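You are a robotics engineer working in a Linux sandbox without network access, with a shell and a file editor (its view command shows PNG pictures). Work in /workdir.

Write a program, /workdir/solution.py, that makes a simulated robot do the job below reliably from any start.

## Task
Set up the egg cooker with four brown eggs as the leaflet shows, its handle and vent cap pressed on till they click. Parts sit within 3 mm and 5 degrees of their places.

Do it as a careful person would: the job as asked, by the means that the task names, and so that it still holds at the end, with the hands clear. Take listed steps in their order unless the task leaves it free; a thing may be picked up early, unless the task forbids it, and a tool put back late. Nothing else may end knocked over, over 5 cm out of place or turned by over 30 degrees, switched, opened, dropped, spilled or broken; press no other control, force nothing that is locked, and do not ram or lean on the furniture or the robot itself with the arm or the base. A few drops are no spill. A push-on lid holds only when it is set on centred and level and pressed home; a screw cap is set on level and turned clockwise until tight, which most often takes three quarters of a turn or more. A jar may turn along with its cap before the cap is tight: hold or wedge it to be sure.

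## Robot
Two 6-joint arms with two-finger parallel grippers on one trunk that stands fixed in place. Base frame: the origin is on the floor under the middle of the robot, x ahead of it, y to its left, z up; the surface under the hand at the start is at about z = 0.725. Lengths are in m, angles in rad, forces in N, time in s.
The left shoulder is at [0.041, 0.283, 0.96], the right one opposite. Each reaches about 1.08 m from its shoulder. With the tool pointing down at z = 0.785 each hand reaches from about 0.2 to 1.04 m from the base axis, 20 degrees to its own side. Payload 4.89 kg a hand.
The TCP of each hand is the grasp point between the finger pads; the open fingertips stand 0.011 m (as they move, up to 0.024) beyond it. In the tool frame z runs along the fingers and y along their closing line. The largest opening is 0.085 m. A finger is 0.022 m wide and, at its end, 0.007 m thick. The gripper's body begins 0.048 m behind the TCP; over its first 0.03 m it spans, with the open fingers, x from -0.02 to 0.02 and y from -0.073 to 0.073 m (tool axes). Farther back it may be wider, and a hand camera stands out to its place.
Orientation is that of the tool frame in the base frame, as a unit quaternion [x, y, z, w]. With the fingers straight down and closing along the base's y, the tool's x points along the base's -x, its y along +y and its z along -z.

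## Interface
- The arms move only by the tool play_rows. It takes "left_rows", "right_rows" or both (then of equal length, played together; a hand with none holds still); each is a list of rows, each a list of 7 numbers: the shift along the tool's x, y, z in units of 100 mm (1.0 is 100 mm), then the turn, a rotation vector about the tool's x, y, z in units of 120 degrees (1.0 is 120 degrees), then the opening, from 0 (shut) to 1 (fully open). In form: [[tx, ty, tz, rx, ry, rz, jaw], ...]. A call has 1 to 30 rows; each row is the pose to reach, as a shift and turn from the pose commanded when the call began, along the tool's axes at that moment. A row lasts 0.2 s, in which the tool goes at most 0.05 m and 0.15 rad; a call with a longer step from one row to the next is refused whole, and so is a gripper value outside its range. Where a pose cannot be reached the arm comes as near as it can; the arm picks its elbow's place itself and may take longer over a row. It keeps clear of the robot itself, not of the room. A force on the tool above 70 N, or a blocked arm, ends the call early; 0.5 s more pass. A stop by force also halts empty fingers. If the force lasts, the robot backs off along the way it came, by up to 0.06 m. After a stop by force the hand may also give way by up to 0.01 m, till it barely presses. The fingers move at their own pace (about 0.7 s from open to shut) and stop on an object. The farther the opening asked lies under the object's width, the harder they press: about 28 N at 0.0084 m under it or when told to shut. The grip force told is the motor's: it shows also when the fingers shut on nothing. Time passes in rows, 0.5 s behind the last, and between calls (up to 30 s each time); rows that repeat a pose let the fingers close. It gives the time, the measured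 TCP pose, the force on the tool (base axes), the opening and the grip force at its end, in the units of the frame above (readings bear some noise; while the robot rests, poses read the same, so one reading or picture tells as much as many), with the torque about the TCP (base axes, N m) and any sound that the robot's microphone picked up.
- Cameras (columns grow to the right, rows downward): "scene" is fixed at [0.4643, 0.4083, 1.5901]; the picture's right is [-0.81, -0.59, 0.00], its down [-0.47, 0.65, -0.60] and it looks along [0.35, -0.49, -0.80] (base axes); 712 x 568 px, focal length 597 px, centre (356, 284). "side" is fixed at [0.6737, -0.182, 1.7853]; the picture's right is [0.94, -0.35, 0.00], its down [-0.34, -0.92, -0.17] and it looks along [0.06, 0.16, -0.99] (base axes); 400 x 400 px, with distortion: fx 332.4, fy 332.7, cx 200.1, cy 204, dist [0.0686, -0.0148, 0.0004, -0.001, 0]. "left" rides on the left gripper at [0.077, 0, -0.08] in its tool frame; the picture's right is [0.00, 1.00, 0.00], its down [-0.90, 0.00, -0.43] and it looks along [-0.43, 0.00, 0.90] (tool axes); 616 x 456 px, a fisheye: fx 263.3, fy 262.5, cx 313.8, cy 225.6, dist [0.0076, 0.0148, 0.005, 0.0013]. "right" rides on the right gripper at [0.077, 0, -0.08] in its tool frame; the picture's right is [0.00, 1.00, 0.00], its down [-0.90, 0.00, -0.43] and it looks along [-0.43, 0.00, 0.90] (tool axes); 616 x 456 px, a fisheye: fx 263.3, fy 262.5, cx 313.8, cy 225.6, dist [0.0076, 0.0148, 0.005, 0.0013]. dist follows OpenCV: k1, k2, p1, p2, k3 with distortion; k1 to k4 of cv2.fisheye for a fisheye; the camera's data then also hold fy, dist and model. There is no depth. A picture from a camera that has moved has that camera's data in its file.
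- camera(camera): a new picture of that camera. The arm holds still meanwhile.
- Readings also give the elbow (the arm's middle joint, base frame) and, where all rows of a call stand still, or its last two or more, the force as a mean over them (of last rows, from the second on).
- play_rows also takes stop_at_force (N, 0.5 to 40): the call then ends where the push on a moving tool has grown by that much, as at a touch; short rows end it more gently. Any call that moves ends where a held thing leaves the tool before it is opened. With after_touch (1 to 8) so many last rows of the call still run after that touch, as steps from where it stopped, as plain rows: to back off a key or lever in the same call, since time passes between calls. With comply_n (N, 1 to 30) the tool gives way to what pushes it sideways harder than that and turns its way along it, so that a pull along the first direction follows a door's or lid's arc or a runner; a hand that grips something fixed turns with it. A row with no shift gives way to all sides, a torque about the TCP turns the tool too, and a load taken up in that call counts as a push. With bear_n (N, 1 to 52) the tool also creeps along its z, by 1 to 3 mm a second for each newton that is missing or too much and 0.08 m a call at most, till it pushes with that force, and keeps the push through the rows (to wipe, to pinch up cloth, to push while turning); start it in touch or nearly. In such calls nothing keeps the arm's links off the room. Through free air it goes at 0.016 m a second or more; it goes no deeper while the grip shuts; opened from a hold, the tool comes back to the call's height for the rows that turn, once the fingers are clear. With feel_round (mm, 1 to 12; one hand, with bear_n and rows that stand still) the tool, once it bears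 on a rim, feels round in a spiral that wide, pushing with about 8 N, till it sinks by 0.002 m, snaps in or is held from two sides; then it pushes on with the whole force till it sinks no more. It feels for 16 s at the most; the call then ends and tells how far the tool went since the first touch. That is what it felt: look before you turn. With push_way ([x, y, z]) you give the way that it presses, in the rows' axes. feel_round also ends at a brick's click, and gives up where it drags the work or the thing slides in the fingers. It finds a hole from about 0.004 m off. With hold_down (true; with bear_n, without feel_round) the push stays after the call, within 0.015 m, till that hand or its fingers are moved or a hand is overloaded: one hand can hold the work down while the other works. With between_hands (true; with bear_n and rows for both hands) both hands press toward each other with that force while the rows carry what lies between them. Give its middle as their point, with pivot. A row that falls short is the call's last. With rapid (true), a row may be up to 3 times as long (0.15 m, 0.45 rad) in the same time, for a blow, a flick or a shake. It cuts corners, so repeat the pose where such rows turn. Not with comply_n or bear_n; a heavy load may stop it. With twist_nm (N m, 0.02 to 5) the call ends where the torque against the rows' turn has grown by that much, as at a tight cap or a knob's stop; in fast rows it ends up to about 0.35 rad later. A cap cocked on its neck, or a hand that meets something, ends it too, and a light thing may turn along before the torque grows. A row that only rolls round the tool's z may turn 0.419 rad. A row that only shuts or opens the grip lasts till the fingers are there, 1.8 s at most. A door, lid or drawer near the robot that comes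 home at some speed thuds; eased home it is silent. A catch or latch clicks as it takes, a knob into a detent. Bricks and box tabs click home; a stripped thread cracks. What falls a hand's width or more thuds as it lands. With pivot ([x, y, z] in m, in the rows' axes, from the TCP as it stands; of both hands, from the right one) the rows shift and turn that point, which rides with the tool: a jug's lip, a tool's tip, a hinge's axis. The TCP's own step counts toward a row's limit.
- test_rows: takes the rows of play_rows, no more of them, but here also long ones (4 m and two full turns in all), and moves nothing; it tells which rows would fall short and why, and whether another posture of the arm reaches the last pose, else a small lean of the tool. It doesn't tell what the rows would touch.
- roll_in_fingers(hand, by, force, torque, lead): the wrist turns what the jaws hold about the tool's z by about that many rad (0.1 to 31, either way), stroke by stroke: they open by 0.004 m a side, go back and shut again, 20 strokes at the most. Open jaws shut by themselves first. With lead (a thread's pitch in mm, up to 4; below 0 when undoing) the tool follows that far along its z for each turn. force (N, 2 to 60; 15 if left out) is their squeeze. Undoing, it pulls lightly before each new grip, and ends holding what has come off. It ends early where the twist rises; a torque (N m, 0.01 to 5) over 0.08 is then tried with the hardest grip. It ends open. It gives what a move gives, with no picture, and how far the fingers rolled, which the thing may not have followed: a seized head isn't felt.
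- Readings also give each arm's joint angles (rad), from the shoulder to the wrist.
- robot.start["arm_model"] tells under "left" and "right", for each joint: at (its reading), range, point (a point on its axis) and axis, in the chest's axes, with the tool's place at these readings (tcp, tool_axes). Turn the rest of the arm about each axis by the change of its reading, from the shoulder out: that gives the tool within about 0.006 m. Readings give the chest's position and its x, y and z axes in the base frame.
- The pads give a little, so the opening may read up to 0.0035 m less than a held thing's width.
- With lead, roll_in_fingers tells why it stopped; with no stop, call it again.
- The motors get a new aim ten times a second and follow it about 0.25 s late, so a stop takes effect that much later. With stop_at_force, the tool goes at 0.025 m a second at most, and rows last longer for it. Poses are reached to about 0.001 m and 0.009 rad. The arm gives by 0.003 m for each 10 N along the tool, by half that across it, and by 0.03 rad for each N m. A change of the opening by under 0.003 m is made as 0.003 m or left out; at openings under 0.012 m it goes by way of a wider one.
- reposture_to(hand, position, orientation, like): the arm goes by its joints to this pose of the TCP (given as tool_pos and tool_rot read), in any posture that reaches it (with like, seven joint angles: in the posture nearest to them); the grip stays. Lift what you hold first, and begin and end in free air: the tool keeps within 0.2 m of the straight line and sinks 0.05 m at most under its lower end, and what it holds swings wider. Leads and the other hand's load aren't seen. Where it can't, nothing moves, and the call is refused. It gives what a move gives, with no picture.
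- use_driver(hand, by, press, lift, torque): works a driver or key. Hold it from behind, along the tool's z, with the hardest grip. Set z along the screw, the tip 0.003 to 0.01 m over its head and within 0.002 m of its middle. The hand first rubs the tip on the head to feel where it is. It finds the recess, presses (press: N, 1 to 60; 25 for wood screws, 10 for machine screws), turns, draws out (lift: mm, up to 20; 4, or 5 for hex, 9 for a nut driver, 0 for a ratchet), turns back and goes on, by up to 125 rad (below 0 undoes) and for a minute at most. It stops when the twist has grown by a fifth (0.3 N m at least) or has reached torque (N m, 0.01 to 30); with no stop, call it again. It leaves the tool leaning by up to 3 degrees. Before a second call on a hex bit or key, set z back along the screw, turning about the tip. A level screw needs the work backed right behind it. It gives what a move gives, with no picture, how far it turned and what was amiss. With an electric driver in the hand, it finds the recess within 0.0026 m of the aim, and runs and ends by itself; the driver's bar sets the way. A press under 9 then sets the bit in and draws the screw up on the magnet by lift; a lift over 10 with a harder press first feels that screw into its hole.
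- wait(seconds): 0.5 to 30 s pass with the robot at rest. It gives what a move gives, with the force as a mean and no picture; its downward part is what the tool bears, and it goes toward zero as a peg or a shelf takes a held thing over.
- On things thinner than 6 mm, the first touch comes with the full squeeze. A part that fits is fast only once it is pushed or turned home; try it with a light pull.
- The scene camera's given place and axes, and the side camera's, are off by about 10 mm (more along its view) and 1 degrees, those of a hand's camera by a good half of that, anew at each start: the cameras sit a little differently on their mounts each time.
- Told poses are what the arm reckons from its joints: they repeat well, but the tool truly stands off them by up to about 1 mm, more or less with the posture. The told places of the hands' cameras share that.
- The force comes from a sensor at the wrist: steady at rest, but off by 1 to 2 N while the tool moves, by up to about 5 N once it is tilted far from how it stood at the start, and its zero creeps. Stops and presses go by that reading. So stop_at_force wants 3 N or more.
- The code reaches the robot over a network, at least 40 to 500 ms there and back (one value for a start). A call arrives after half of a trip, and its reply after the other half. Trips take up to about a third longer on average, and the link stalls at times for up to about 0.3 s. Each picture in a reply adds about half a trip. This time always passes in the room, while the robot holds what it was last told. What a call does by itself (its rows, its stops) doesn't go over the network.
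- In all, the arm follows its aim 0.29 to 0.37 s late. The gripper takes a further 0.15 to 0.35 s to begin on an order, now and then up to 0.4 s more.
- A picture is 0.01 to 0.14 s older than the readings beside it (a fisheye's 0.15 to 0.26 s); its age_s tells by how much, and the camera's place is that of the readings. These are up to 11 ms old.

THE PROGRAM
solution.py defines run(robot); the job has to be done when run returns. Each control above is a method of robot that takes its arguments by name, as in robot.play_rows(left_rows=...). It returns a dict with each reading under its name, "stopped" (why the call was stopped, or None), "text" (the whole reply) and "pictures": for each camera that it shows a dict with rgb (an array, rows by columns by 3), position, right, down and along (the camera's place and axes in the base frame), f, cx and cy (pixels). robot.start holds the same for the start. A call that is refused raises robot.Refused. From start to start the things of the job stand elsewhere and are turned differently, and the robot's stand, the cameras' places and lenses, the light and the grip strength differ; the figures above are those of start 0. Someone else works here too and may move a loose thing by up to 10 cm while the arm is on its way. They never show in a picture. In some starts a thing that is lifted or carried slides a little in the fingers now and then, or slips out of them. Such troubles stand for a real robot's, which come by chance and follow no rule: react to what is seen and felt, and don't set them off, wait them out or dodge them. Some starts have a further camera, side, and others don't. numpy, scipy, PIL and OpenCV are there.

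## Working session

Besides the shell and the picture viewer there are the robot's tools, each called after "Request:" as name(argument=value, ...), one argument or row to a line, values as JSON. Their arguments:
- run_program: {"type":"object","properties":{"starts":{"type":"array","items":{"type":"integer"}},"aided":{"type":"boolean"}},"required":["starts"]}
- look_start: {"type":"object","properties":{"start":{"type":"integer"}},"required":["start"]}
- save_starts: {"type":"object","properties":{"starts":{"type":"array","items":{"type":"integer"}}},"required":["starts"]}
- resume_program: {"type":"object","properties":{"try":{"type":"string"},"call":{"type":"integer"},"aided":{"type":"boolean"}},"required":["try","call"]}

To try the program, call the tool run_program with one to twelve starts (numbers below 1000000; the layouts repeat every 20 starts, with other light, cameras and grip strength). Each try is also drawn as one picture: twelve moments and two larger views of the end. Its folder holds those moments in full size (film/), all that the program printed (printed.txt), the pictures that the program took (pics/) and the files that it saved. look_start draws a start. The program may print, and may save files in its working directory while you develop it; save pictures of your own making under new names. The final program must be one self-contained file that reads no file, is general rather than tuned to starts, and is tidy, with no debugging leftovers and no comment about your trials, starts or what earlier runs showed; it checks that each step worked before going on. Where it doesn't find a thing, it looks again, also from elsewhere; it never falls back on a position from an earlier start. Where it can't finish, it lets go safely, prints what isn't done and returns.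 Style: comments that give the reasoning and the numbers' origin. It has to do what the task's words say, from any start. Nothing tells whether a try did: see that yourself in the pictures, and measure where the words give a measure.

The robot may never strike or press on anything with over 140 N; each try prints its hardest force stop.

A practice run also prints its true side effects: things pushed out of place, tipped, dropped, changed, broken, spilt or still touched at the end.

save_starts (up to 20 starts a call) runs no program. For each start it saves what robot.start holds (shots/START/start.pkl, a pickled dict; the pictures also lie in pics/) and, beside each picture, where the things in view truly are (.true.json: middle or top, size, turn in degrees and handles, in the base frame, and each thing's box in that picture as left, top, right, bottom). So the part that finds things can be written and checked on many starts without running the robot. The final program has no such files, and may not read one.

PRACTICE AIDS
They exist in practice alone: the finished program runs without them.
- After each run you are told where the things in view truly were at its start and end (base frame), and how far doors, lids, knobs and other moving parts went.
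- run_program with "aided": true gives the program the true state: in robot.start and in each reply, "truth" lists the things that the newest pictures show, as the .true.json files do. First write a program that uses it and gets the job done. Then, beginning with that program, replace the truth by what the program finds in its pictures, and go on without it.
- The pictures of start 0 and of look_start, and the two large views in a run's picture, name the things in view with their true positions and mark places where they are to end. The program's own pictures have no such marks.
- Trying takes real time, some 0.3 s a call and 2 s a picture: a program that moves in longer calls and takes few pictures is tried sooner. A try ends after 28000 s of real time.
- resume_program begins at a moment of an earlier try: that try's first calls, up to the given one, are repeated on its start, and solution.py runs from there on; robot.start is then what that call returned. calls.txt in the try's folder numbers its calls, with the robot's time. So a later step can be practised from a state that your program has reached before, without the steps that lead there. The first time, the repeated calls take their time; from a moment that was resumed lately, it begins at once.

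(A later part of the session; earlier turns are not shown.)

View /workdir/v/scene0.png

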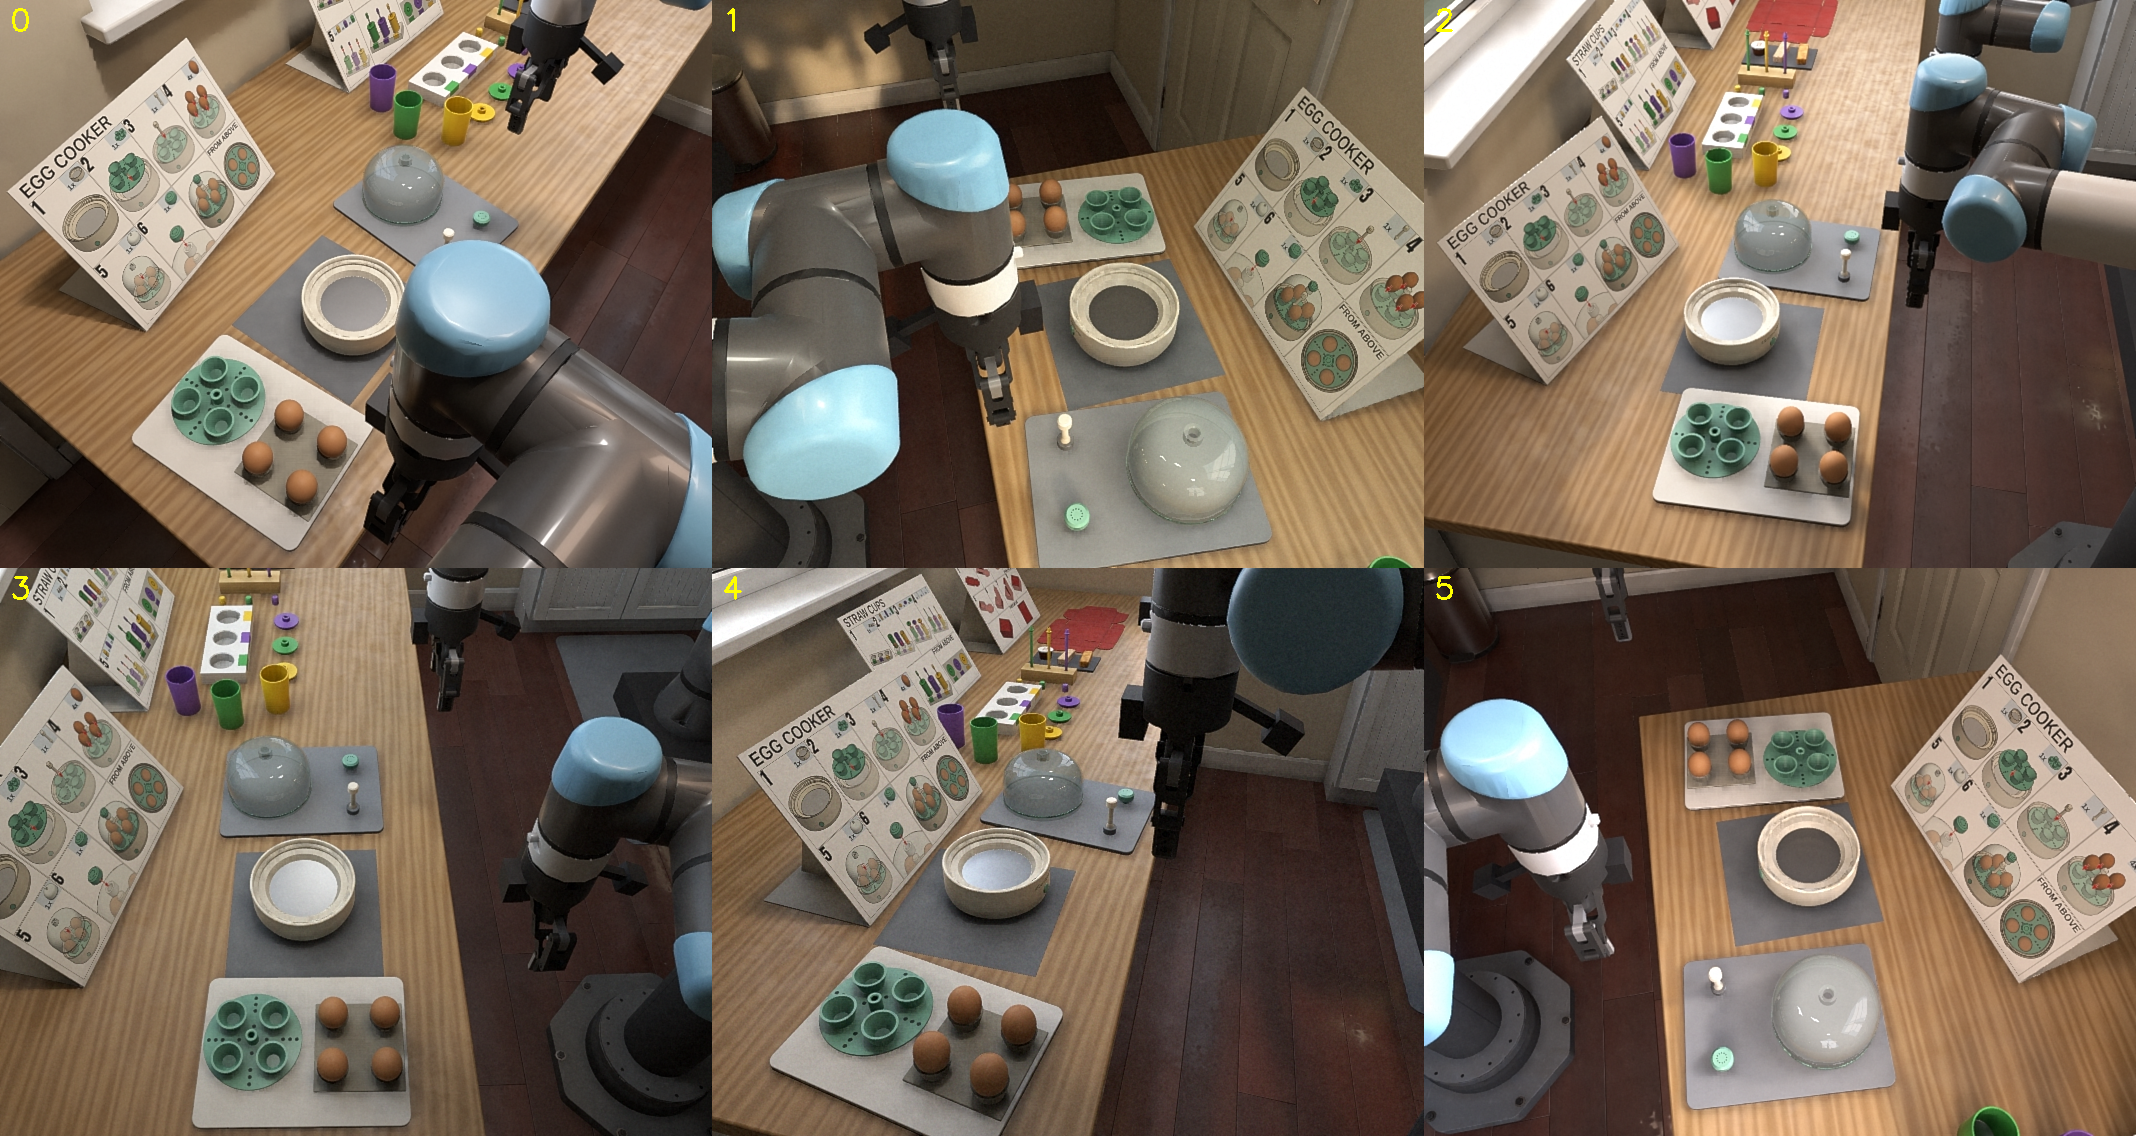

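View /workdir/v/scene6.png

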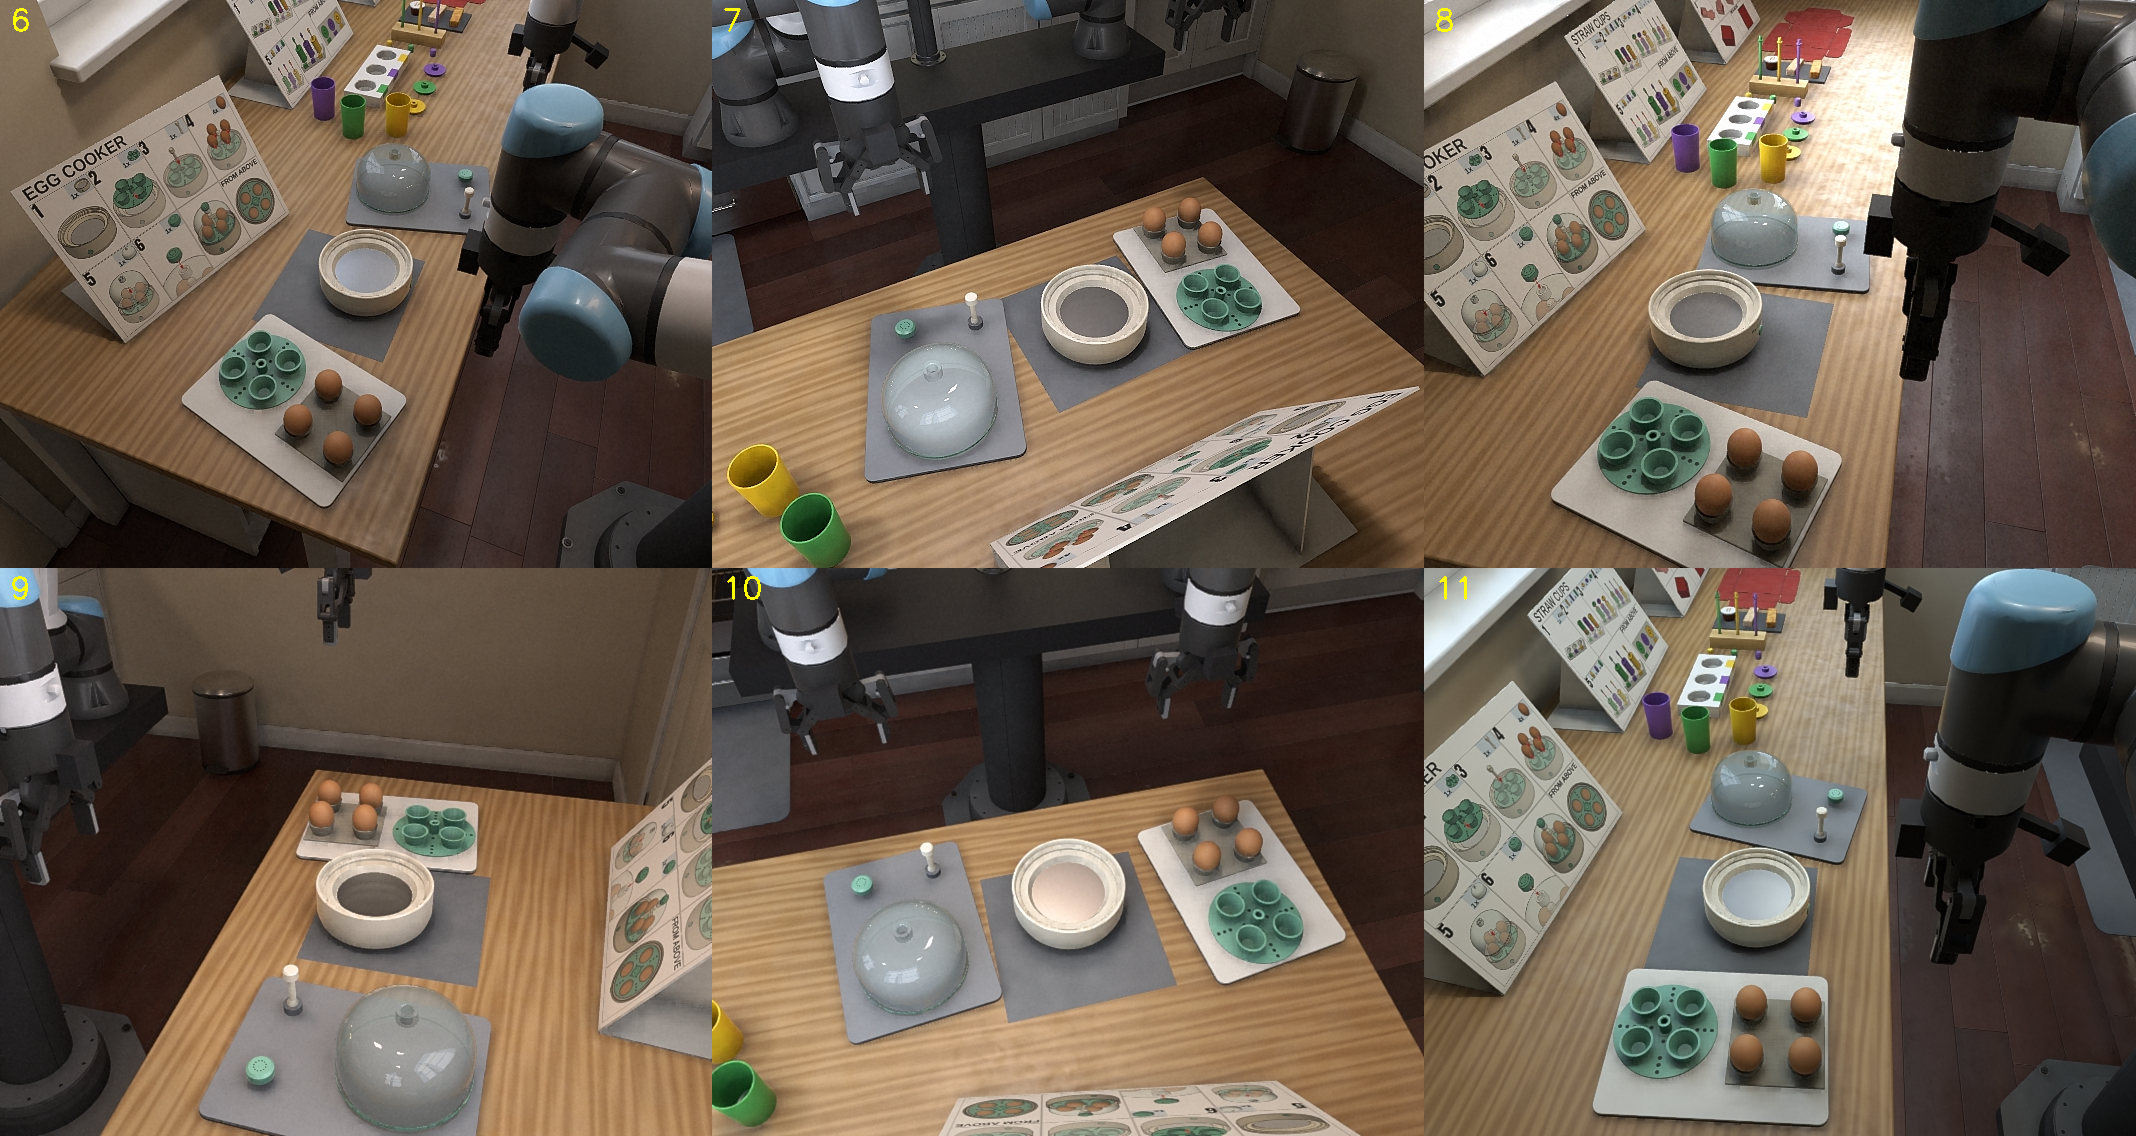

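View /workdir/v/scene12.png

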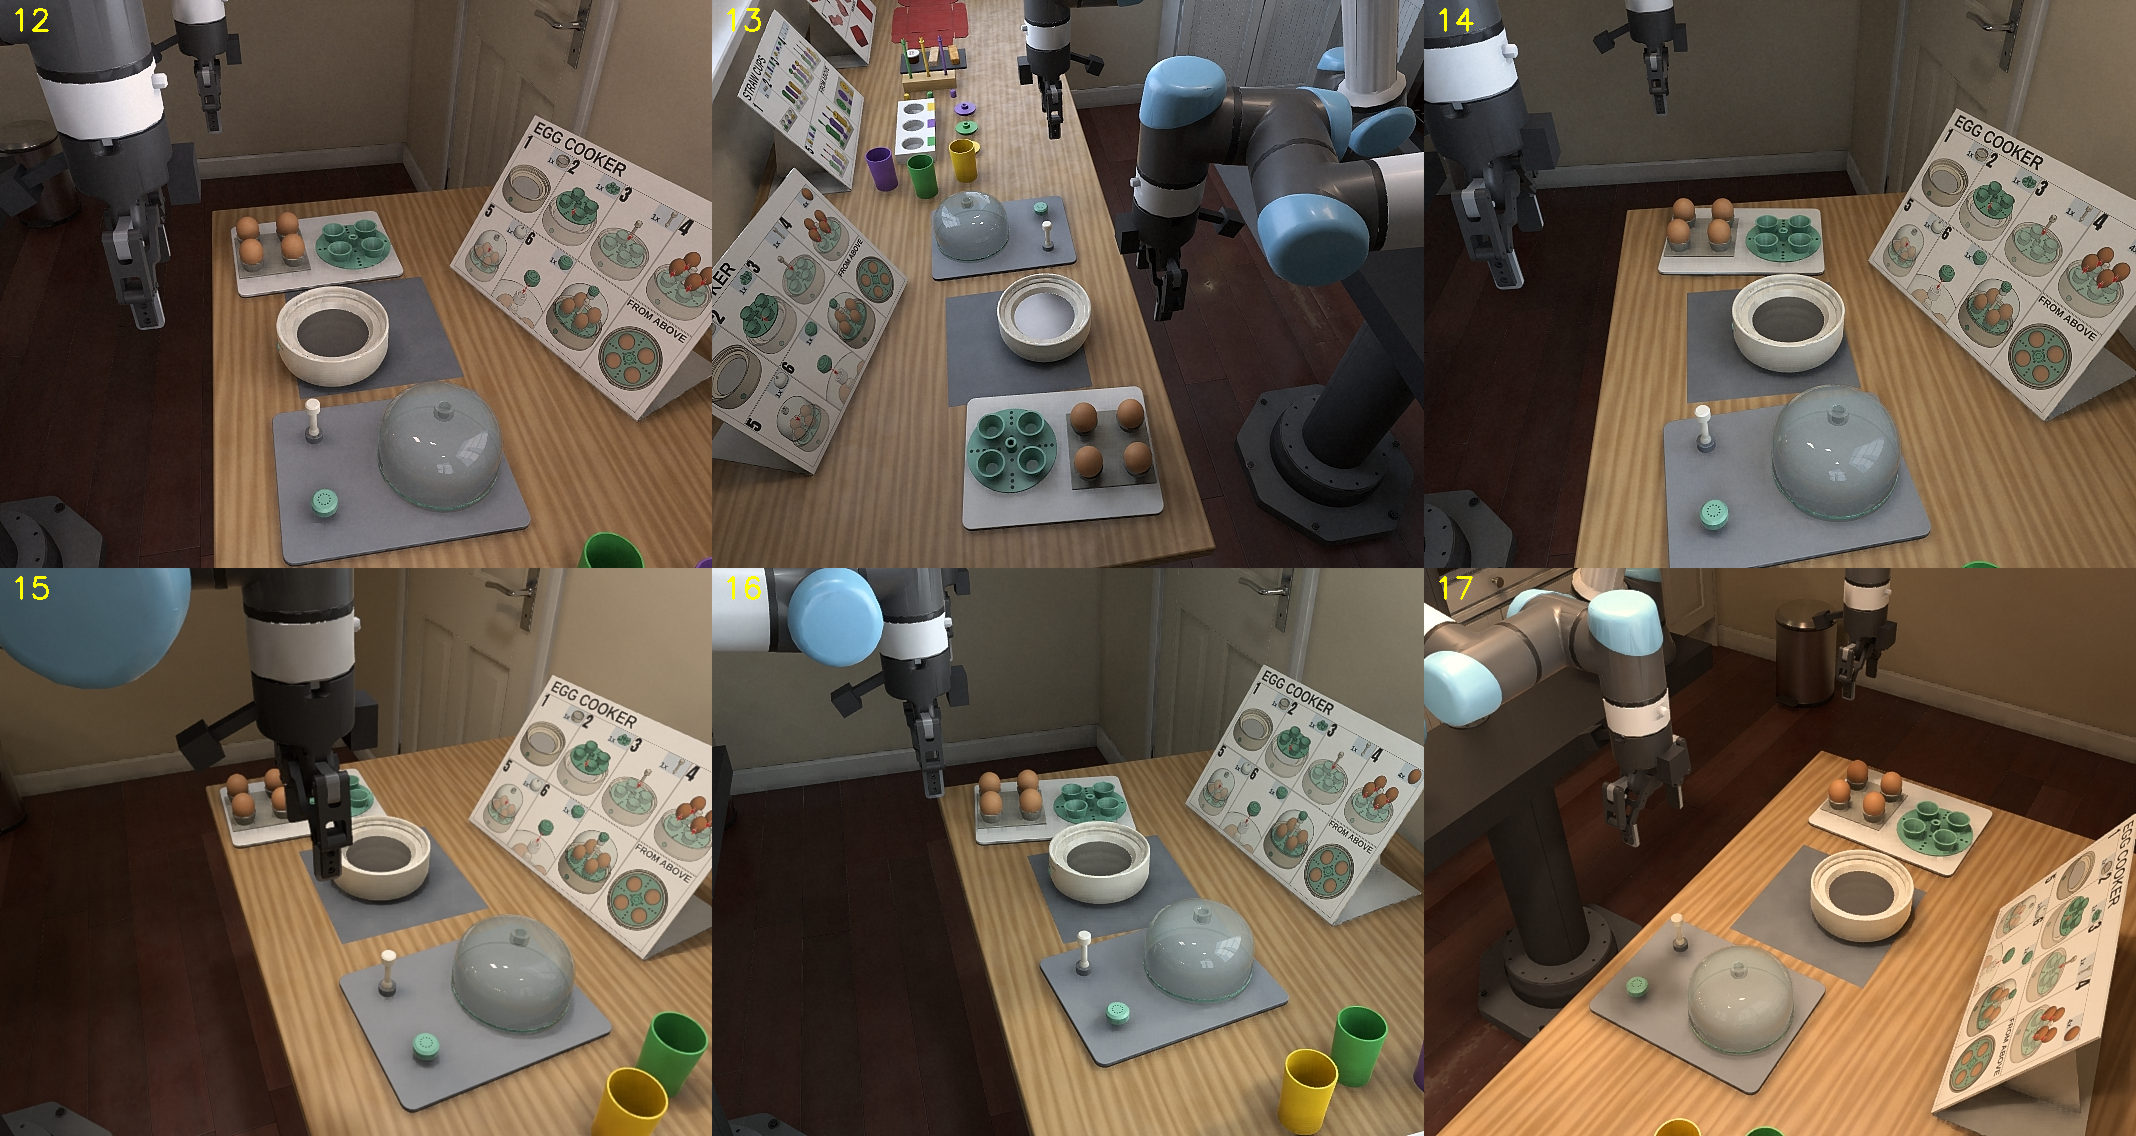

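```bash
cd /workdir; python3 -c "
import json,glob,pickle
for i in range(20):
    T={}
    for f in glob.glob(f'shots/{i}/pics/*.true.json'):
        for t in json.load(open(f))['things']:
            T[(t['name'],tuple(t['centre']))]=t
    s=pickle.load(open(f'shots/{i}/start.pkl','rb'))
    print(i, s['left_tool_pos'], s['right_tool_pos'], list(s['pictures']), [(s['pictures'][c]['rgb'].shape[:2], s['pictures'][c]['f'], s['pictures'][c].get('model')) for c in ('left','right')], s['chest position'])
    print('   ', '; '.join(f\"{k[0].split()[-1]} {t['centre']} {t['yaw']:.0f}\" for k,t in sorted(T.items()) if 'beaker' not in k[0] and 'board' not in k[0]))
import numpy as np
for i in range(20):
    s=pickle.load(open(f'shots/{i}/start.pkl','rb'))
    for c in ('left','right'):
        p=s['pictures'][c]
        from scipy.spatial.transform import Rotation as R
        Rm=R.from_quat(s[c+'_tool_rot']).as_matrix()
        print(i,c,np.round(Rm.T@(p['position']-s[c+'_tool_pos']),4), np.round(Rm.T@p['along'],3), p.get('dist'), s[c+'_tool_rot'])
"
```

```text
0 [0.5147, 0.2203, 1.0478] [0.6749, -0.3287, 1.039] ['scene', 'right', 'left', 'side'] [((456, 616), 263.3, 'fisheye'), ((456, 616), 263.3, 'fisheye')] [-0.0001, 0.0, 0.96]
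    egg [0.666, 0.235, 0.767] -86; egg [0.671, 0.16, 0.767] -86; egg [0.74, 0.24, 0.767] -86; egg [0.746, 0.165, 0.767] -86; lid [0.874, -0.33, 0.786] -98; base [0.789, -0.052, 0.757] -69; rack [0.861, 0.201, 0.745] -86; handle [0.729, -0.251, 0.769] -98; cap [0.714, -0.36, 0.745] -98
1 [0.6169, 0.2324, 1.0261] [0.5996, -0.255, 1.0027] ['scene', 'right', 'left', 'side'] [((456, 616), 263.3, 'fisheye'), ((456, 616), 263.3, 'fisheye')] [-0.0, 0.0001, 0.9598]
    egg [0.687, 0.2, 0.767] -97; egg [0.695, 0.275, 0.767] -97; egg [0.761, 0.191, 0.767] -97; egg [0.77, 0.266, 0.767] -97; lid [0.826, -0.293, 0.786] -96; base [0.818, -0.038, 0.757] -86; rack [0.881, 0.205, 0.745] -97; handle [0.678, -0.217, 0.769] -96; cap [0.667, -0.326, 0.745] -96
2 [0.5492, 0.1115, 1.0802] [0.5193, -0.3326, 0.9967] ['scene', 'right', 'left', 'side'] [((456, 616), 263.3, 'fisheye'), ((456, 616), 263.3, 'fisheye')] [0.0002, 0.0, 0.9601]
    egg [0.631, 0.213, 0.767] -88; egg [0.633, 0.138, 0.767] -88; egg [0.705, 0.215, 0.767] -88; egg [0.708, 0.14, 0.767] -88; lid [0.823, -0.308, 0.786] -91; base [0.851, -0.067, 0.757] -111; rack [0.825, 0.172, 0.745] -88; handle [0.669, -0.245, 0.769] -91; cap [0.667, -0.355, 0.745] -91
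3 [0.5387, 0.1555, 0.9997] [0.6009, -0.2546, 1.0216] ['scene', 'right', 'left', 'side'] [((456, 616), 263.3, 'fisheye'), ((456, 616), 263.3, 'fisheye')] [-0.0002, 0.0001, 0.96]
    egg [0.7, 0.16, 0.767] -91; egg [0.702, 0.235, 0.767] -91; egg [0.775, 0.158, 0.767] -91; egg [0.777, 0.233, 0.767] -91; lid [0.889, -0.308, 0.786] -89; base [0.821, -0.061, 0.757] -79; rack [0.893, 0.183, 0.745] -91; handle [0.734, -0.25, 0.769] -89; cap [0.735, -0.36, 0.745] -89
4 [0.5363, 0.1607, 1.066] [0.5916, -0.3401, 1.0127] ['scene', 'right', 'left', 'side'] [((456, 616), 263.3, 'fisheye'), ((456, 616), 263.3, 'fisheye')] [-0.0, -0.0001, 0.9601]
    egg [0.681, 0.203, 0.767] -99; egg [0.693, 0.277, 0.767] -99; egg [0.756, 0.191, 0.767] -99; egg [0.767, 0.265, 0.767] -99; lid [0.808, -0.36, 0.786] -96; base [0.808, -0.084, 0.757] -98; rack [0.876, 0.2, 0.745] -99; handle [0.66, -0.284, 0.769] -96; cap [0.649, -0.394, 0.745] -96
5 [0.6117, 0.2116, 1.0913] [0.5531, -0.2163, 1.0141] ['scene', 'right', 'left', 'side'] [((456, 616), 263.3, 'fisheye'), ((456, 616), 263.3, 'fisheye')] [-0.0, -0.0001, 0.9599]
    egg [0.681, 0.189, 0.767] -95; egg [0.688, 0.263, 0.767] -95; egg [0.756, 0.182, 0.767] -95; egg [0.763, 0.256, 0.767] -95; lid [0.811, -0.303, 0.786] -94; base [0.841, -0.039, 0.757] -79; rack [0.875, 0.198, 0.745] -95; handle [0.66, -0.232, 0.769] -94; cap [0.653, -0.341, 0.745] -94
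6 [0.5413, 0.1465, 0.9983] [0.5851, -0.3269, 1.0081] ['scene', 'right', 'left', 'side'] [((456, 616), 263.3, 'fisheye'), ((456, 616), 263.3, 'fisheye')] [-0.0001, -0.0, 0.96]
    egg [0.68, 0.2, 0.767] -104; egg [0.699, 0.272, 0.767] -104; egg [0.753, 0.181, 0.767] -104; egg [0.772, 0.253, 0.767] -104; lid [0.82, -0.33, 0.786] -75; base [0.784, -0.067, 0.757] -84; rack [0.874, 0.178, 0.745] -104; handle [0.655, -0.311, 0.769] -75; cap [0.683, -0.418, 0.745] -75
7 [0.6334, 0.2655, 1.069] [0.7118, -0.2872, 1.0102] ['scene', 'right', 'left', 'side'] [((456, 616), 263.3, 'fisheye'), ((456, 616), 263.3, 'fisheye')] [0.0001, 0.0, 0.96]
    egg [0.685, 0.171, 0.767] -96; egg [0.694, 0.245, 0.767] -96; egg [0.76, 0.162, 0.767] -96; egg [0.768, 0.237, 0.767] -96; lid [0.868, -0.313, 0.786] -107; base [0.827, -0.039, 0.757] -92; rack [0.88, 0.176, 0.745] -96; handle [0.737, -0.211, 0.769] -107; cap [0.705, -0.316, 0.745] -107
8 [0.5842, 0.2464, 1.052] [0.5341, -0.2643, 1.0781] ['scene', 'right', 'left', 'side'] [((456, 616), 263.3, 'fisheye'), ((456, 616), 263.3, 'fisheye')] [0.0001, -0.0001, 0.9602]
    egg [0.684, 0.204, 0.767] -104; egg [0.702, 0.277, 0.767] -104; egg [0.757, 0.186, 0.767] -104; egg [0.775, 0.259, 0.767] -104; lid [0.861, -0.289, 0.786] -84; base [0.876, -0.045, 0.757] -92; rack [0.877, 0.184, 0.745] -104; handle [0.701, -0.245, 0.769] -84; cap [0.712, -0.355, 0.745] -84
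9 [0.6521, 0.259, 1.0521] [0.5083, -0.3303, 0.9919] ['scene', 'right', 'left', 'side'] [((456, 616), 263.3, 'fisheye'), ((456, 616), 263.3, 'fisheye')] [0.0001, 0.0, 0.96]
    egg [0.644, 0.213, 0.767] -86; egg [0.649, 0.139, 0.767] -86; egg [0.719, 0.219, 0.767] -86; egg [0.724, 0.144, 0.767] -86; lid [0.875, -0.328, 0.786] -92; base [0.782, -0.05, 0.757] -99; rack [0.839, 0.18, 0.745] -86; handle [0.722, -0.263, 0.769] -92; cap [0.719, -0.373, 0.745] -92
10 [0.6609, 0.172, 0.9987] [0.6062, -0.3043, 0.9856] ['scene', 'right', 'left', 'side'] [((456, 616), 263.3, 'fisheye'), ((456, 616), 263.3, 'fisheye')] [-0.0, 0.0, 0.9598]
    egg [0.679, 0.256, 0.767] -83; egg [0.689, 0.182, 0.767] -83; egg [0.754, 0.266, 0.767] -83; egg [0.763, 0.191, 0.767] -83; lid [0.829, -0.281, 0.786] -85; base [0.776, -0.037, 0.757] -68; rack [0.876, 0.234, 0.745] -83; handle [0.67, -0.235, 0.769] -85; cap [0.68, -0.345, 0.745] -85
11 [0.5717, 0.221, 1.0711] [0.6642, -0.3635, 1.027] ['scene', 'right', 'left', 'side'] [((456, 616), 263.3, 'fisheye'), ((456, 616), 263.3, 'fisheye')] [0.0001, -0.0002, 0.96]
    egg [0.689, 0.217, 0.767] -87; egg [0.693, 0.142, 0.767] -87; egg [0.763, 0.221, 0.767] -87; egg [0.768, 0.146, 0.767] -87; lid [0.836, -0.323, 0.786] -102; base [0.788, -0.055, 0.757] -99; rack [0.884, 0.181, 0.745] -87; handle [0.696, -0.232, 0.769] -102; cap [0.674, -0.34, 0.745] -102
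12 [0.6124, 0.2138, 1.0056] [0.5675, -0.3192, 1.0833] ['scene', 'right', 'left', 'side'] [((456, 616), 263.3, 'fisheye'), ((456, 616), 263.3, 'fisheye')] [-0.0001, 0.0, 0.96]
    egg [0.642, 0.227, 0.767] -88; egg [0.645, 0.152, 0.767] -88; egg [0.717, 0.23, 0.767] -88; egg [0.72, 0.155, 0.767] -88; lid [0.861, -0.303, 0.786] -91; base [0.758, -0.076, 0.757] -87; rack [0.837, 0.187, 0.745] -88; handle [0.706, -0.241, 0.769] -91; cap [0.705, -0.351, 0.745] -91
13 [0.6304, 0.139, 1.0335] [0.7, -0.3323, 0.9976] ['scene', 'right', 'left', 'side'] [((456, 616), 263.3, 'fisheye'), ((456, 616), 263.3, 'fisheye')] [0.0, 0.0, 0.9601]
    egg [0.651, 0.172, 0.767] -95; egg [0.657, 0.247, 0.767] -95; egg [0.726, 0.166, 0.767] -95; egg [0.732, 0.241, 0.767] -95; lid [0.88, -0.321, 0.786] -90; base [0.759, -0.054, 0.757] -63; rack [0.845, 0.184, 0.745] -95; handle [0.725, -0.261, 0.769] -90; cap [0.725, -0.371, 0.745] -90
14 [0.6763, 0.3021, 0.986] [0.5756, -0.2614, 1.0688] ['scene', 'right', 'left', 'side'] [((456, 616), 263.3, 'fisheye'), ((456, 616), 263.3, 'fisheye')] [0.0001, -0.0, 0.9598]
    egg [0.683, 0.21, 0.767] -97; egg [0.693, 0.284, 0.767] -97; egg [0.758, 0.2, 0.767] -97; egg [0.768, 0.274, 0.767] -97; lid [0.88, -0.296, 0.786] -86; base [0.853, -0.05, 0.757] -92; rack [0.878, 0.212, 0.745] -97; handle [0.721, -0.247, 0.769] -86; cap [0.729, -0.356, 0.745] -86
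15 [0.5247, 0.197, 1.0922] [0.605, -0.3698, 1.0755] ['scene', 'right', 'left', 'side'] [((456, 616), 263.3, 'fisheye'), ((456, 616), 263.3, 'fisheye')] [0.0001, -0.0, 0.9598]
    egg [0.622, 0.2, 0.767] -92; egg [0.625, 0.275, 0.767] -92; egg [0.697, 0.197, 0.767] -92; egg [0.699, 0.272, 0.767] -92; lid [0.881, -0.328, 0.786] -87; base [0.809, -0.021, 0.757] -88; rack [0.815, 0.22, 0.745] -92; handle [0.723, -0.277, 0.769] -87; cap [0.729, -0.387, 0.745] -87
16 [0.5962, 0.2287, 1.076] [0.5214, -0.2061, 1.0775] ['scene', 'right', 'left', 'side'] [((456, 616), 263.3, 'fisheye'), ((456, 616), 263.3, 'fisheye')] [-0.0, -0.0001, 0.9601]
    egg [0.656, 0.208, 0.767] -99; egg [0.667, 0.283, 0.767] -99; egg [0.73, 0.197, 0.767] -99; egg [0.742, 0.271, 0.767] -99; lid [0.868, -0.279, 0.786] -82; base [0.799, -0.017, 0.757] -93; rack [0.85, 0.206, 0.745] -99; handle [0.706, -0.24, 0.769] -82; cap [0.721, -0.349, 0.745] -82
17 [0.7069, 0.2628, 0.9858] [0.6738, -0.2863, 1.0362] ['scene', 'right', 'left', 'side'] [((456, 616), 263.3, 'fisheye'), ((456, 616), 263.3, 'fisheye')] [-0.0001, -0.0, 0.9599]
    egg [0.702, 0.212, 0.767] -91; egg [0.703, 0.287, 0.767] -91; egg [0.777, 0.211, 0.767] -91; egg [0.778, 0.286, 0.767] -91; lid [0.811, -0.304, 0.786] -89; base [0.864, -0.014, 0.757] -80; rack [0.895, 0.237, 0.745] -91; handle [0.656, -0.246, 0.769] -89; cap [0.657, -0.356, 0.745] -89
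18 [0.6462, 0.1476, 1.039] [0.6497, -0.3583, 1.015] ['scene', 'right', 'left', 'side'] [((456, 616), 263.3, 'fisheye'), ((456, 616), 263.3, 'fisheye')] [-0.0001, 0.0, 0.9598]
    egg [0.656, 0.22, 0.767] -80; egg [0.669, 0.146, 0.767] -80; egg [0.73, 0.233, 0.767] -80; egg [0.743, 0.159, 0.767] -80; lid [0.826, -0.35, 0.786] -82; base [0.839, -0.091, 0.757] -82; rack [0.854, 0.205, 0.745] -80; handle [0.664, -0.312, 0.769] -82; cap [0.679, -0.421, 0.745] -82
19 [0.644, 0.1868, 1.0684] [0.5105, -0.3259, 1.0295] ['scene', 'right', 'left', 'side'] [((456, 616), 263.3, 'fisheye'), ((456, 616), 263.3, 'fisheye')] [0.0001, 0.0001, 0.96]
    egg [0.668, 0.259, 0.767] -84; egg [0.676, 0.185, 0.767] -84; egg [0.743, 0.267, 0.767] -84; egg [0.75, 0.192, 0.767] -84; lid [0.83, -0.314, 0.786] -87; base [0.819, -0.056, 0.757] -77; rack [0.864, 0.231, 0.745] -84; handle [0.672, -0.262, 0.769] -87; cap [0.678, -0.372, 0.745] -87
0 left [ 0.0775  0.0004 -0.0794] [-0.429 -0.001  0.903] [0.0076 0.0148 0.005  0.0013] [0.0, 1.0, 0.0, -0.001]
0 right [ 0.077   0.0011 -0.0799] [-0.429 -0.001  0.904] [0.0076 0.0148 0.005  0.0013] [0.0, 1.0, 0.0, 0.0]
1 left [ 0.0764 -0.001  -0.0796] [-0.431  0.002  0.902] [0.0076 0.0148 0.005  0.0013] [0.001, 1.0, 0.0, 0.0]
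1 right [ 0.0768 -0.001  -0.0798] [-0.431  0.001  0.902] [0.0076 0.0148 0.005  0.0013] [0.0, 1.0, 0.0, 0.0]
2 left [ 0.0761  0.0006 -0.0797] [-0.431 -0.001  0.902] [0.0076 0.0148 0.005  0.0013] [-0.001, 1.0, 0.0, 0.0]
2 right [ 0.0759 -0.0002 -0.0798] [-0.431 -0.001  0.902] [0.0076 0.0148 0.005  0.0013] [0.002, 1.0, 0.003, -0.001]
3 left [ 0.0772 -0.0008 -0.0792] [-0.43  -0.001  0.903] [0.0076 0.0148 0.005  0.0013] [-0.001, 1.0, 0.0, 0.0]
3 right [ 0.0782 -0.0007 -0.0798] [-0.431  0.     0.902] [0.0076 0.0148 0.005  0.0013] [-0.001, 1.0, -0.001, 0.0]
4 left [ 0.077  -0.0006 -0.0796] [-0.431  0.     0.902] [0.0076 0.0148 0.005  0.0013] [0.0, 1.0, -0.001, 0.0]
4 right [ 0.0781 -0.0009 -0.0801] [-0.432  0.     0.902] [0.0076 0.0148 0.005  0.0013] [0.0, 1.0, -0.001, -0.001]
5 left [ 0.0759 -0.0003 -0.0793] [-0.428  0.001  0.904] [0.0076 0.0148 0.005  0.0013] [0.0, 1.0, 0.0, 0.0]
5 right [ 0.0763 -0.0006 -0.0799] [-0.428 -0.     0.904] [0.0076 0.0148 0.005  0.0013] [-0.001, 1.0, 0.0, 0.0]
6 left [ 0.0775  0.     -0.0795] [-0.429  0.001  0.903] [0.0076 0.0148 0.005  0.0013] [0.0, 1.0, 0.0, 0.001]
6 right [ 0.0773  0.0015 -0.08  ] [-0.43  -0.     0.903] [0.0076 0.0148 0.005  0.0013] [0.001, 1.0, 0.001, 0.001]
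7 left [ 0.0775  0.0005 -0.0796] [-0.43   0.     0.903] [0.0076 0.0148 0.005  0.0013] [0.0, 1.0, 0.0, 0.0]
7 right [ 0.0768  0.0012 -0.08  ] [-0.43  -0.     0.903] [0.0076 0.0148 0.005  0.0013] [-0.001, 1.0, 0.0, 0.0]
8 left [ 0.0771 -0.0011 -0.0793] [-0.429  0.001  0.903] [0.0076 0.0148 0.005  0.0013] [0.0, 1.0, 0.0, 0.0]
8 right [ 0.0784 -0.0013 -0.0795] [-0.43   0.002  0.903] [0.0076 0.0148 0.005  0.0013] [0.0, 1.0, 0.0, 0.0]
9 left [ 0.0769  0.0007 -0.0792] [-0.431 -0.     0.902] [0.0076 0.0148 0.005  0.0013] [-0.001, 1.0, 0.0, 0.0]
9 right [ 0.0766  0.0012 -0.0801] [-0.43  -0.     0.903] [0.0076 0.0148 0.005  0.0013] [-0.001, 1.0, 0.0, 0.0]
10 left [ 0.0772 -0.0004 -0.0794] [-0.431 -0.001  0.902] [0.0076 0.0148 0.005  0.0013] [-0.001, 1.0, 0.0, 0.0]
10 right [ 0.0768 -0.0002 -0.0772] [-0.432 -0.002  0.902] [0.0076 0.0148 0.005  0.0013] [-0.002, 1.0, 0.0, -0.001]
11 left [ 0.0768  0.0009 -0.0793] [-0.431  0.     0.902] [0.0076 0.0148 0.005  0.0013] [0.0, 1.0, 0.0, 0.0]
11 right [ 0.0751  0.001  -0.0788] [-0.43  -0.     0.903] [0.0076 0.0148 0.005  0.0013] [-0.001, 1.0, -0.001, 0.001]
12 left [ 0.0762  0.0001 -0.0792] [-0.43   0.001  0.903] [0.0076 0.0148 0.005  0.0013] [0.0, 1.0, 0.0, 0.0]
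12 right [ 0.0757 -0.0008 -0.0803] [-0.429  0.001  0.903] [0.0076 0.0148 0.005  0.0013] [0.0, 1.0, 0.0, 0.0]
13 left [ 0.0766 -0.0008 -0.0792] [-0.429  0.001  0.903] [0.0076 0.0148 0.005  0.0013] [0.0, 1.0, 0.0, 0.0]
13 right [ 0.0777 -0.0012 -0.0797] [-0.429  0.002  0.903] [0.0076 0.0148 0.005  0.0013] [0.0, 1.0, -0.001, 0.0]
14 left [ 0.0772  0.001  -0.079 ] [-0.43  -0.001  0.902] [0.0076 0.0148 0.005  0.0013] [0.0, 1.0, 0.0, 0.0]
14 right [ 0.0764  0.0016 -0.08  ] [-0.431 -0.     0.902] [0.0076 0.0148 0.005  0.0013] [0.0, 1.0, 0.0, 0.0]
15 left [ 0.0761  0.0012 -0.079 ] [-0.43   0.001  0.903] [0.0076 0.0148 0.005  0.0013] [-0.001, 1.0, 0.0, 0.0]
15 right [ 0.0755  0.0006 -0.08  ] [-0.43   0.     0.903] [0.0076 0.0148 0.005  0.0013] [-0.001, 1.0, -0.001, 0.0]
16 left [ 0.0764  0.0006 -0.0792] [-0.432 -0.001  0.902] [0.0076 0.0148 0.005  0.0013] [0.0, 1.0, 0.0, 0.0]
16 right [ 0.0756 -0.     -0.0801] [-0.431 -0.     0.902] [0.0076 0.0148 0.005  0.0013] [0.002, 1.0, 0.001, 0.002]
17 left [ 0.0763 -0.     -0.0793] [-0.43  -0.001  0.903] [0.0076 0.0148 0.005  0.0013] [-0.001, 1.0, 0.0, 0.0]
17 right [ 0.0756 -0.0006 -0.08  ] [-0.431 -0.001  0.903] [0.0076 0.0148 0.005  0.0013] [0.0, 1.0, 0.0, 0.0]
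18 left [ 0.0778  0.0003 -0.0792] [-0.43   0.     0.903] [0.0076 0.0148 0.005  0.0013] [0.0, 1.0, 0.0, 0.0]
18 right [ 0.0778  0.0012 -0.08  ] [-0.429  0.     0.903] [0.0076 0.0148 0.005  0.0013] [-0.001, 1.0, -0.002, 0.001]
19 left [ 0.0766 -0.0004 -0.0796] [-0.431  0.001  0.902] [0.0076 0.0148 0.005  0.0013] [0.0, 1.0, 0.0, 0.0]
19 right [ 0.0774 -0.001  -0.0799] [-0.43   0.001  0.903] [0.0076 0.0148 0.005  0.0013] [0.001, 1.0, 0.0, 0.0]
```

```bash
cd /workdir; cat > lib0.py <<'E'
import numpy as np, cv2, pickle, json
from scipy.spatial.transform import Rotation as Rot

def down(yaw=0.0, pitch=0.0):
    """tool pointing down, turned by yaw about z; pitch>0 points it forward"""
    return Rot.from_euler('z', yaw).as_matrix() @ Rot.from_euler('y', -pitch).as_matrix() @ np.diag([-1.0, 1, -1])

class Arm:
    def __init__(s, robot, side):
        s.r, s.side = robot, side
        s.jaw = 1.0
        s.take(robot.start)
    def take(s, rep):
        s.rep = rep
        s.p = np.array(rep[s.side + '_tool_pos'], float)
        s.R = Rot.from_quat(rep[s.side + '_tool_rot']).as_matrix()
        s.f = np.array(rep[s.side + '_ft_force'], float)
        s.t = np.array(rep[s.side + '_torque'], float)
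        s.gap = rep[s.side + '_finger_gap']
        return rep
    def move(s, p=None, R=None, jaw=None, step=0.04, hold=0, **kw):
        p = s.p if p is None else np.array(p, float)
        R = s.R if R is None else R
        if jaw is not None: s.jaw = jaw
        while True:
            d = s.R.T @ (p - s.p)
            w = Rot.from_matrix(s.R.T @ R).as_rotvec()
            n = int(max(1, np.ceil(np.linalg.norm(d) / step), np.ceil(np.linalg.norm(w) / 0.14)))
            m = min(n, 30 - hold)
            rows = [[*(d * k / n * 10), *(w * k / n / (2 * np.pi / 3)), s.jaw] for k in range(1, m + 1)]
            rows += [rows[-1]] * hold
            rep = s.take(s.r.play_rows(**{s.side + '_rows': [[float(x) for x in r] for r in rows]}, **kw))
            if m == n or rep['stopped']: return rep
    def look(s):
        rep = s.r.camera(camera=s.side)
        return rep['pictures'][s.side]
def truth(rep):
    T = {}
    for t in rep['truth']['things'] if isinstance(rep['truth'], dict) else rep['truth']:
        T.setdefault(t['name'], []).append(t)
    return T
E
python3 -c "
import pickle, numpy as np
s=pickle.load(open('shots/0/start.pkl','rb'))
p=s['pictures']['scene']
def ray(u,v): return p['along']+p['right']*(u-p['cx'])/p['f']+p['down']*(v-p['cy'])/p['f']
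for uv in [(147,330),(274,175),(62,289)]:
    r=ray(*uv); print(p['position']+r*(0.725-p['position'][2])/r[2])
q=s['pictures']['side']
for uv in [(9,190),(187,39)]:
    r=ray(*uv)
    for z in (0.9,0.95,1.0): print(uv,p['position']+r*(z-p['position'][2])/r[2])
"
```

```text
[1.08052149 0.16828212 0.725     ]
[ 1.15651836 -0.25477085  0.725     ]
[1.27144798 0.19788765 0.725     ]
(9, 190) [1.3468053  0.16220978 0.9       ]
(9, 190) [1.28286491 0.18003982 0.95      ]
(9, 190) [1.21892451 0.19786986 1.        ]
(187, 39) [ 1.43663849 -0.33082841  0.9       ]
(187, 39) [ 1.36618939 -0.27727614  0.95      ]
(187, 39) [ 1.29574028 -0.22372387  1.        ]
```

```bash
cd /workdir; cat > ex1.py <<'E'
def cam_to(a, c, R):
    a.move(np.array(c) - R @ np.array([0.077, 0, -0.08]), R)
def run(robot):
    L, Rr = Arm(robot, 'left'), Arm(robot, 'right')
    T = truth(robot.start)
    print(robot.start['truth'])
    L.move([0.5, 0.4, 1.05])
    a = Rr
    n = np.array([-0.87, -0.15, 0.47]); e = np.array([0.177, -0.984, 0]); up = np.cross(n, e); up *= np.sign(up[2])
    c = np.array([1.2, -0.03, 0.85])
    R = down(0.17, 0.6)
    cam_to(a, c + n * 0.28, R); a.look()
    for de in (0.15, 0.05, -0.05, -0.15):
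        for du in (0.09, -0.02):
            cam_to(a, c + n * 0.17 + e * de + up * du, R); a.look()
    a.move([0.8, -0.05, 1.0], down())
    for name in ('egg cooker base', 'dome lid', 'rack handle', 'steam vent cap'):
        p = np.array(T[name][0]['centre']); top = T[name][0]['foot_top_z'][1]
        a.move([p[0], p[1], 0.9], down()); 
        cam_to(a, [p[0]-0.01, p[1], max(top, 0.8) + 0.14], down(0, -0.2)); a.look()
        a.move([p[0], p[1], 0.9], down()); a.look()
    a.move([0.6, -0.35, 1.0], down())
    a = L
    for name in ('egg rack', 'brown egg', 'egg cooker base'):
        p = np.array(T[name][0]['centre']); top = T[name][0]['foot_top_z'][1]
        a.move([p[0], p[1], 0.9], down()); 
        cam_to(a, [p[0]-0.01, p[1], max(top, 0.79) + 0.14], down(0, -0.2)); a.look()
        a.move([p[0], p[1], 0.85], down()); a.look()
E
cat lib0.py ex1.py > solution.py
```

```text
(no output)
```

Request:
run_program(
  starts=[0],
  aided=true,
)

```text
start 0: the program ran to its end; ended at 54 s after 56 calls; force stops 0; side effects: none; picture: runs/002_start0/film.png
truly, at the start (base frame, m): egg cooker base middle [0.789, -0.052, 0.757], turned -69.0 degrees; egg rack middle [0.861, 0.201, 0.745], turned -86.0 degrees; brown egg middle [0.666, 0.235, 0.767], turned -86.0 degrees; brown egg middle [0.74, 0.24, 0.767], turned -86.0 degrees; brown egg middle [0.671, 0.16, 0.767], turned -86.0 degrees; brown egg middle [0.746, 0.165, 0.767], turned -86.0 degrees; dome lid middle [0.874, -0.33, 0.786], turned -98.0 degrees; rack handle middle [0.729, -0.251, 0.769], turned -98.0 degrees; steam vent cap middle [0.714, -0.36, 0.745], turned -98.0 degrees; grey prep board middle [0.815, -0.323, 0.735], turned -98.0 degrees; white prep board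 middle [0.786, 0.206, 0.741], turned -86.0 degrees; yellow beaker middle [0.885, -0.55, 0.769], turned -90.0 degrees; green beaker middle [0.98, -0.505, 0.769], turned -90.0 degrees
truly, at the end (base frame, m): egg cooker base middle [0.765, -0.098, 0.757], turned -61.0 degrees; egg rack middle [0.861, 0.201, 0.745], turned -86.0 degrees; brown egg middle [0.666, 0.235, 0.767], turned -86.0 degrees; brown egg middle [0.74, 0.24, 0.767], turned -86.0 degrees; brown egg middle [0.671, 0.16, 0.767], turned -86.0 degrees; brown egg middle [0.746, 0.165, 0.767], turned -86.0 degrees; dome lid middle [0.874, -0.33, 0.786], turned -98.0 degrees; rack handle middle [0.729, -0.251, 0.769], turned -98.0 degrees; steam vent cap middle [0.714, -0.36, 0.745], turned -98.0 degrees; white prep board middle [0.786, 0.206, 0.741], turned -86.0 degrees; grey prep board middle [0.815, -0.323, 0.735], turned -98.0 degrees; egg cooker leaflet middle [1.179, -0.01, 0.858], turned -80.0 degrees; yellow beaker middle [0.885, -0.55, 0.769], turned -90.0 degrees
[{'name': 'egg cooker base', 'centre': [0.789, -0.052, 0.757], 'size': [0.171, 0.171, 0.064], 'yaw': -69.0, 'tilt': 0, 'foot_top_z': [0.725, 0.789]}, {'name': 'egg rack', 'centre': [0.861, 0.201, 0.745], 'size': [0.144, 0.144, 0.024], 'yaw': -86.0, 'tilt': 0, 'foot_top_z': [0.733, 0.757]}, {'name': 'brown egg', 'centre': [0.666, 0.235, 0.767], 'size': [0.043, 0.043, 0.057], 'yaw': -86.0, 'tilt': 0, 'foot_top_z': [0.738, 0.795]}, {'name': 'brown egg', 'centre': [0.74, 0.24, 0.767], 'size': [0.043, 0.043, 0.057], 'yaw': -86.0, 'tilt': 0, 'foot_top_z': [0.738, 0.795]}, {'name': 'brown egg', 'centre': [0.671, 0.16, 0.767], 'size': [0.043, 0.043, 0.057], 'yaw': -86.0, 'tilt': 0, 'foot_top_z': [0.738, 0.795]}, {'name': 'brown egg', 'centre':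 [0.746, 0.165, 0.767], 'size': [0.043, 0.043, 0.057], 'yaw': -86.0, 'tilt': 0, 'foot_top_z': [0.738, 0.795]}, {'name': 'dome lid', 'centre': [0.874, -0.33, 0.786], 'size': [0.159, 0.159, 0.106], 'yaw': -98.0, 'tilt': 0, 'foot_top_z': [0.733, 0.839]}, {'name': 'rack handle', 'centre': [0.729, -0.251, 0.769], 'size': [0.019, 0.019, 0.068], 'yaw': -98.0, 'tilt': 0, 'foot_top_z': [0.735, 0.803]}, {'name': 'steam vent cap', 'centre': [0.714, -0.36, 0.745], 'size': [0.032, 0.032, 0.024], 'yaw': -98.0, 'tilt': 0, 'foot_top_z': [0.733, 0.757]}, {'name': 'grey prep board', 'centre': [0.815, -0.323, 0.735], 'size': [0.22, 0.3, 0.02], 'yaw': -98.0, 'tilt': 0, 'foot_top_z': [0.725, 0.745]}, {'name': 'white prep board', 'centre': [0.786, 0.206, 0.741], 'size': [0.22, 0.3, 0.032], 'yaw': -86.0, 'tilt': 0, 'foot_top_z': [0.725, 0.757]}, {'name': 'yellow beaker', 'centre': [0.885, -0.55, 0.769], 'size': [0.06, 0.058, 0.088], 'yaw': -90.0, 'tilt': 0, 'foot_top_z': [0.725, 0.813]}, {'name': 'green beaker', 'centre': [0.98, -0.505, 0.769], 'size': [0.06, 0.058, 0.088], 'yaw': -90.0, 'tilt': 0, 'foot_top_z': [0.725, 0.813]}]
```

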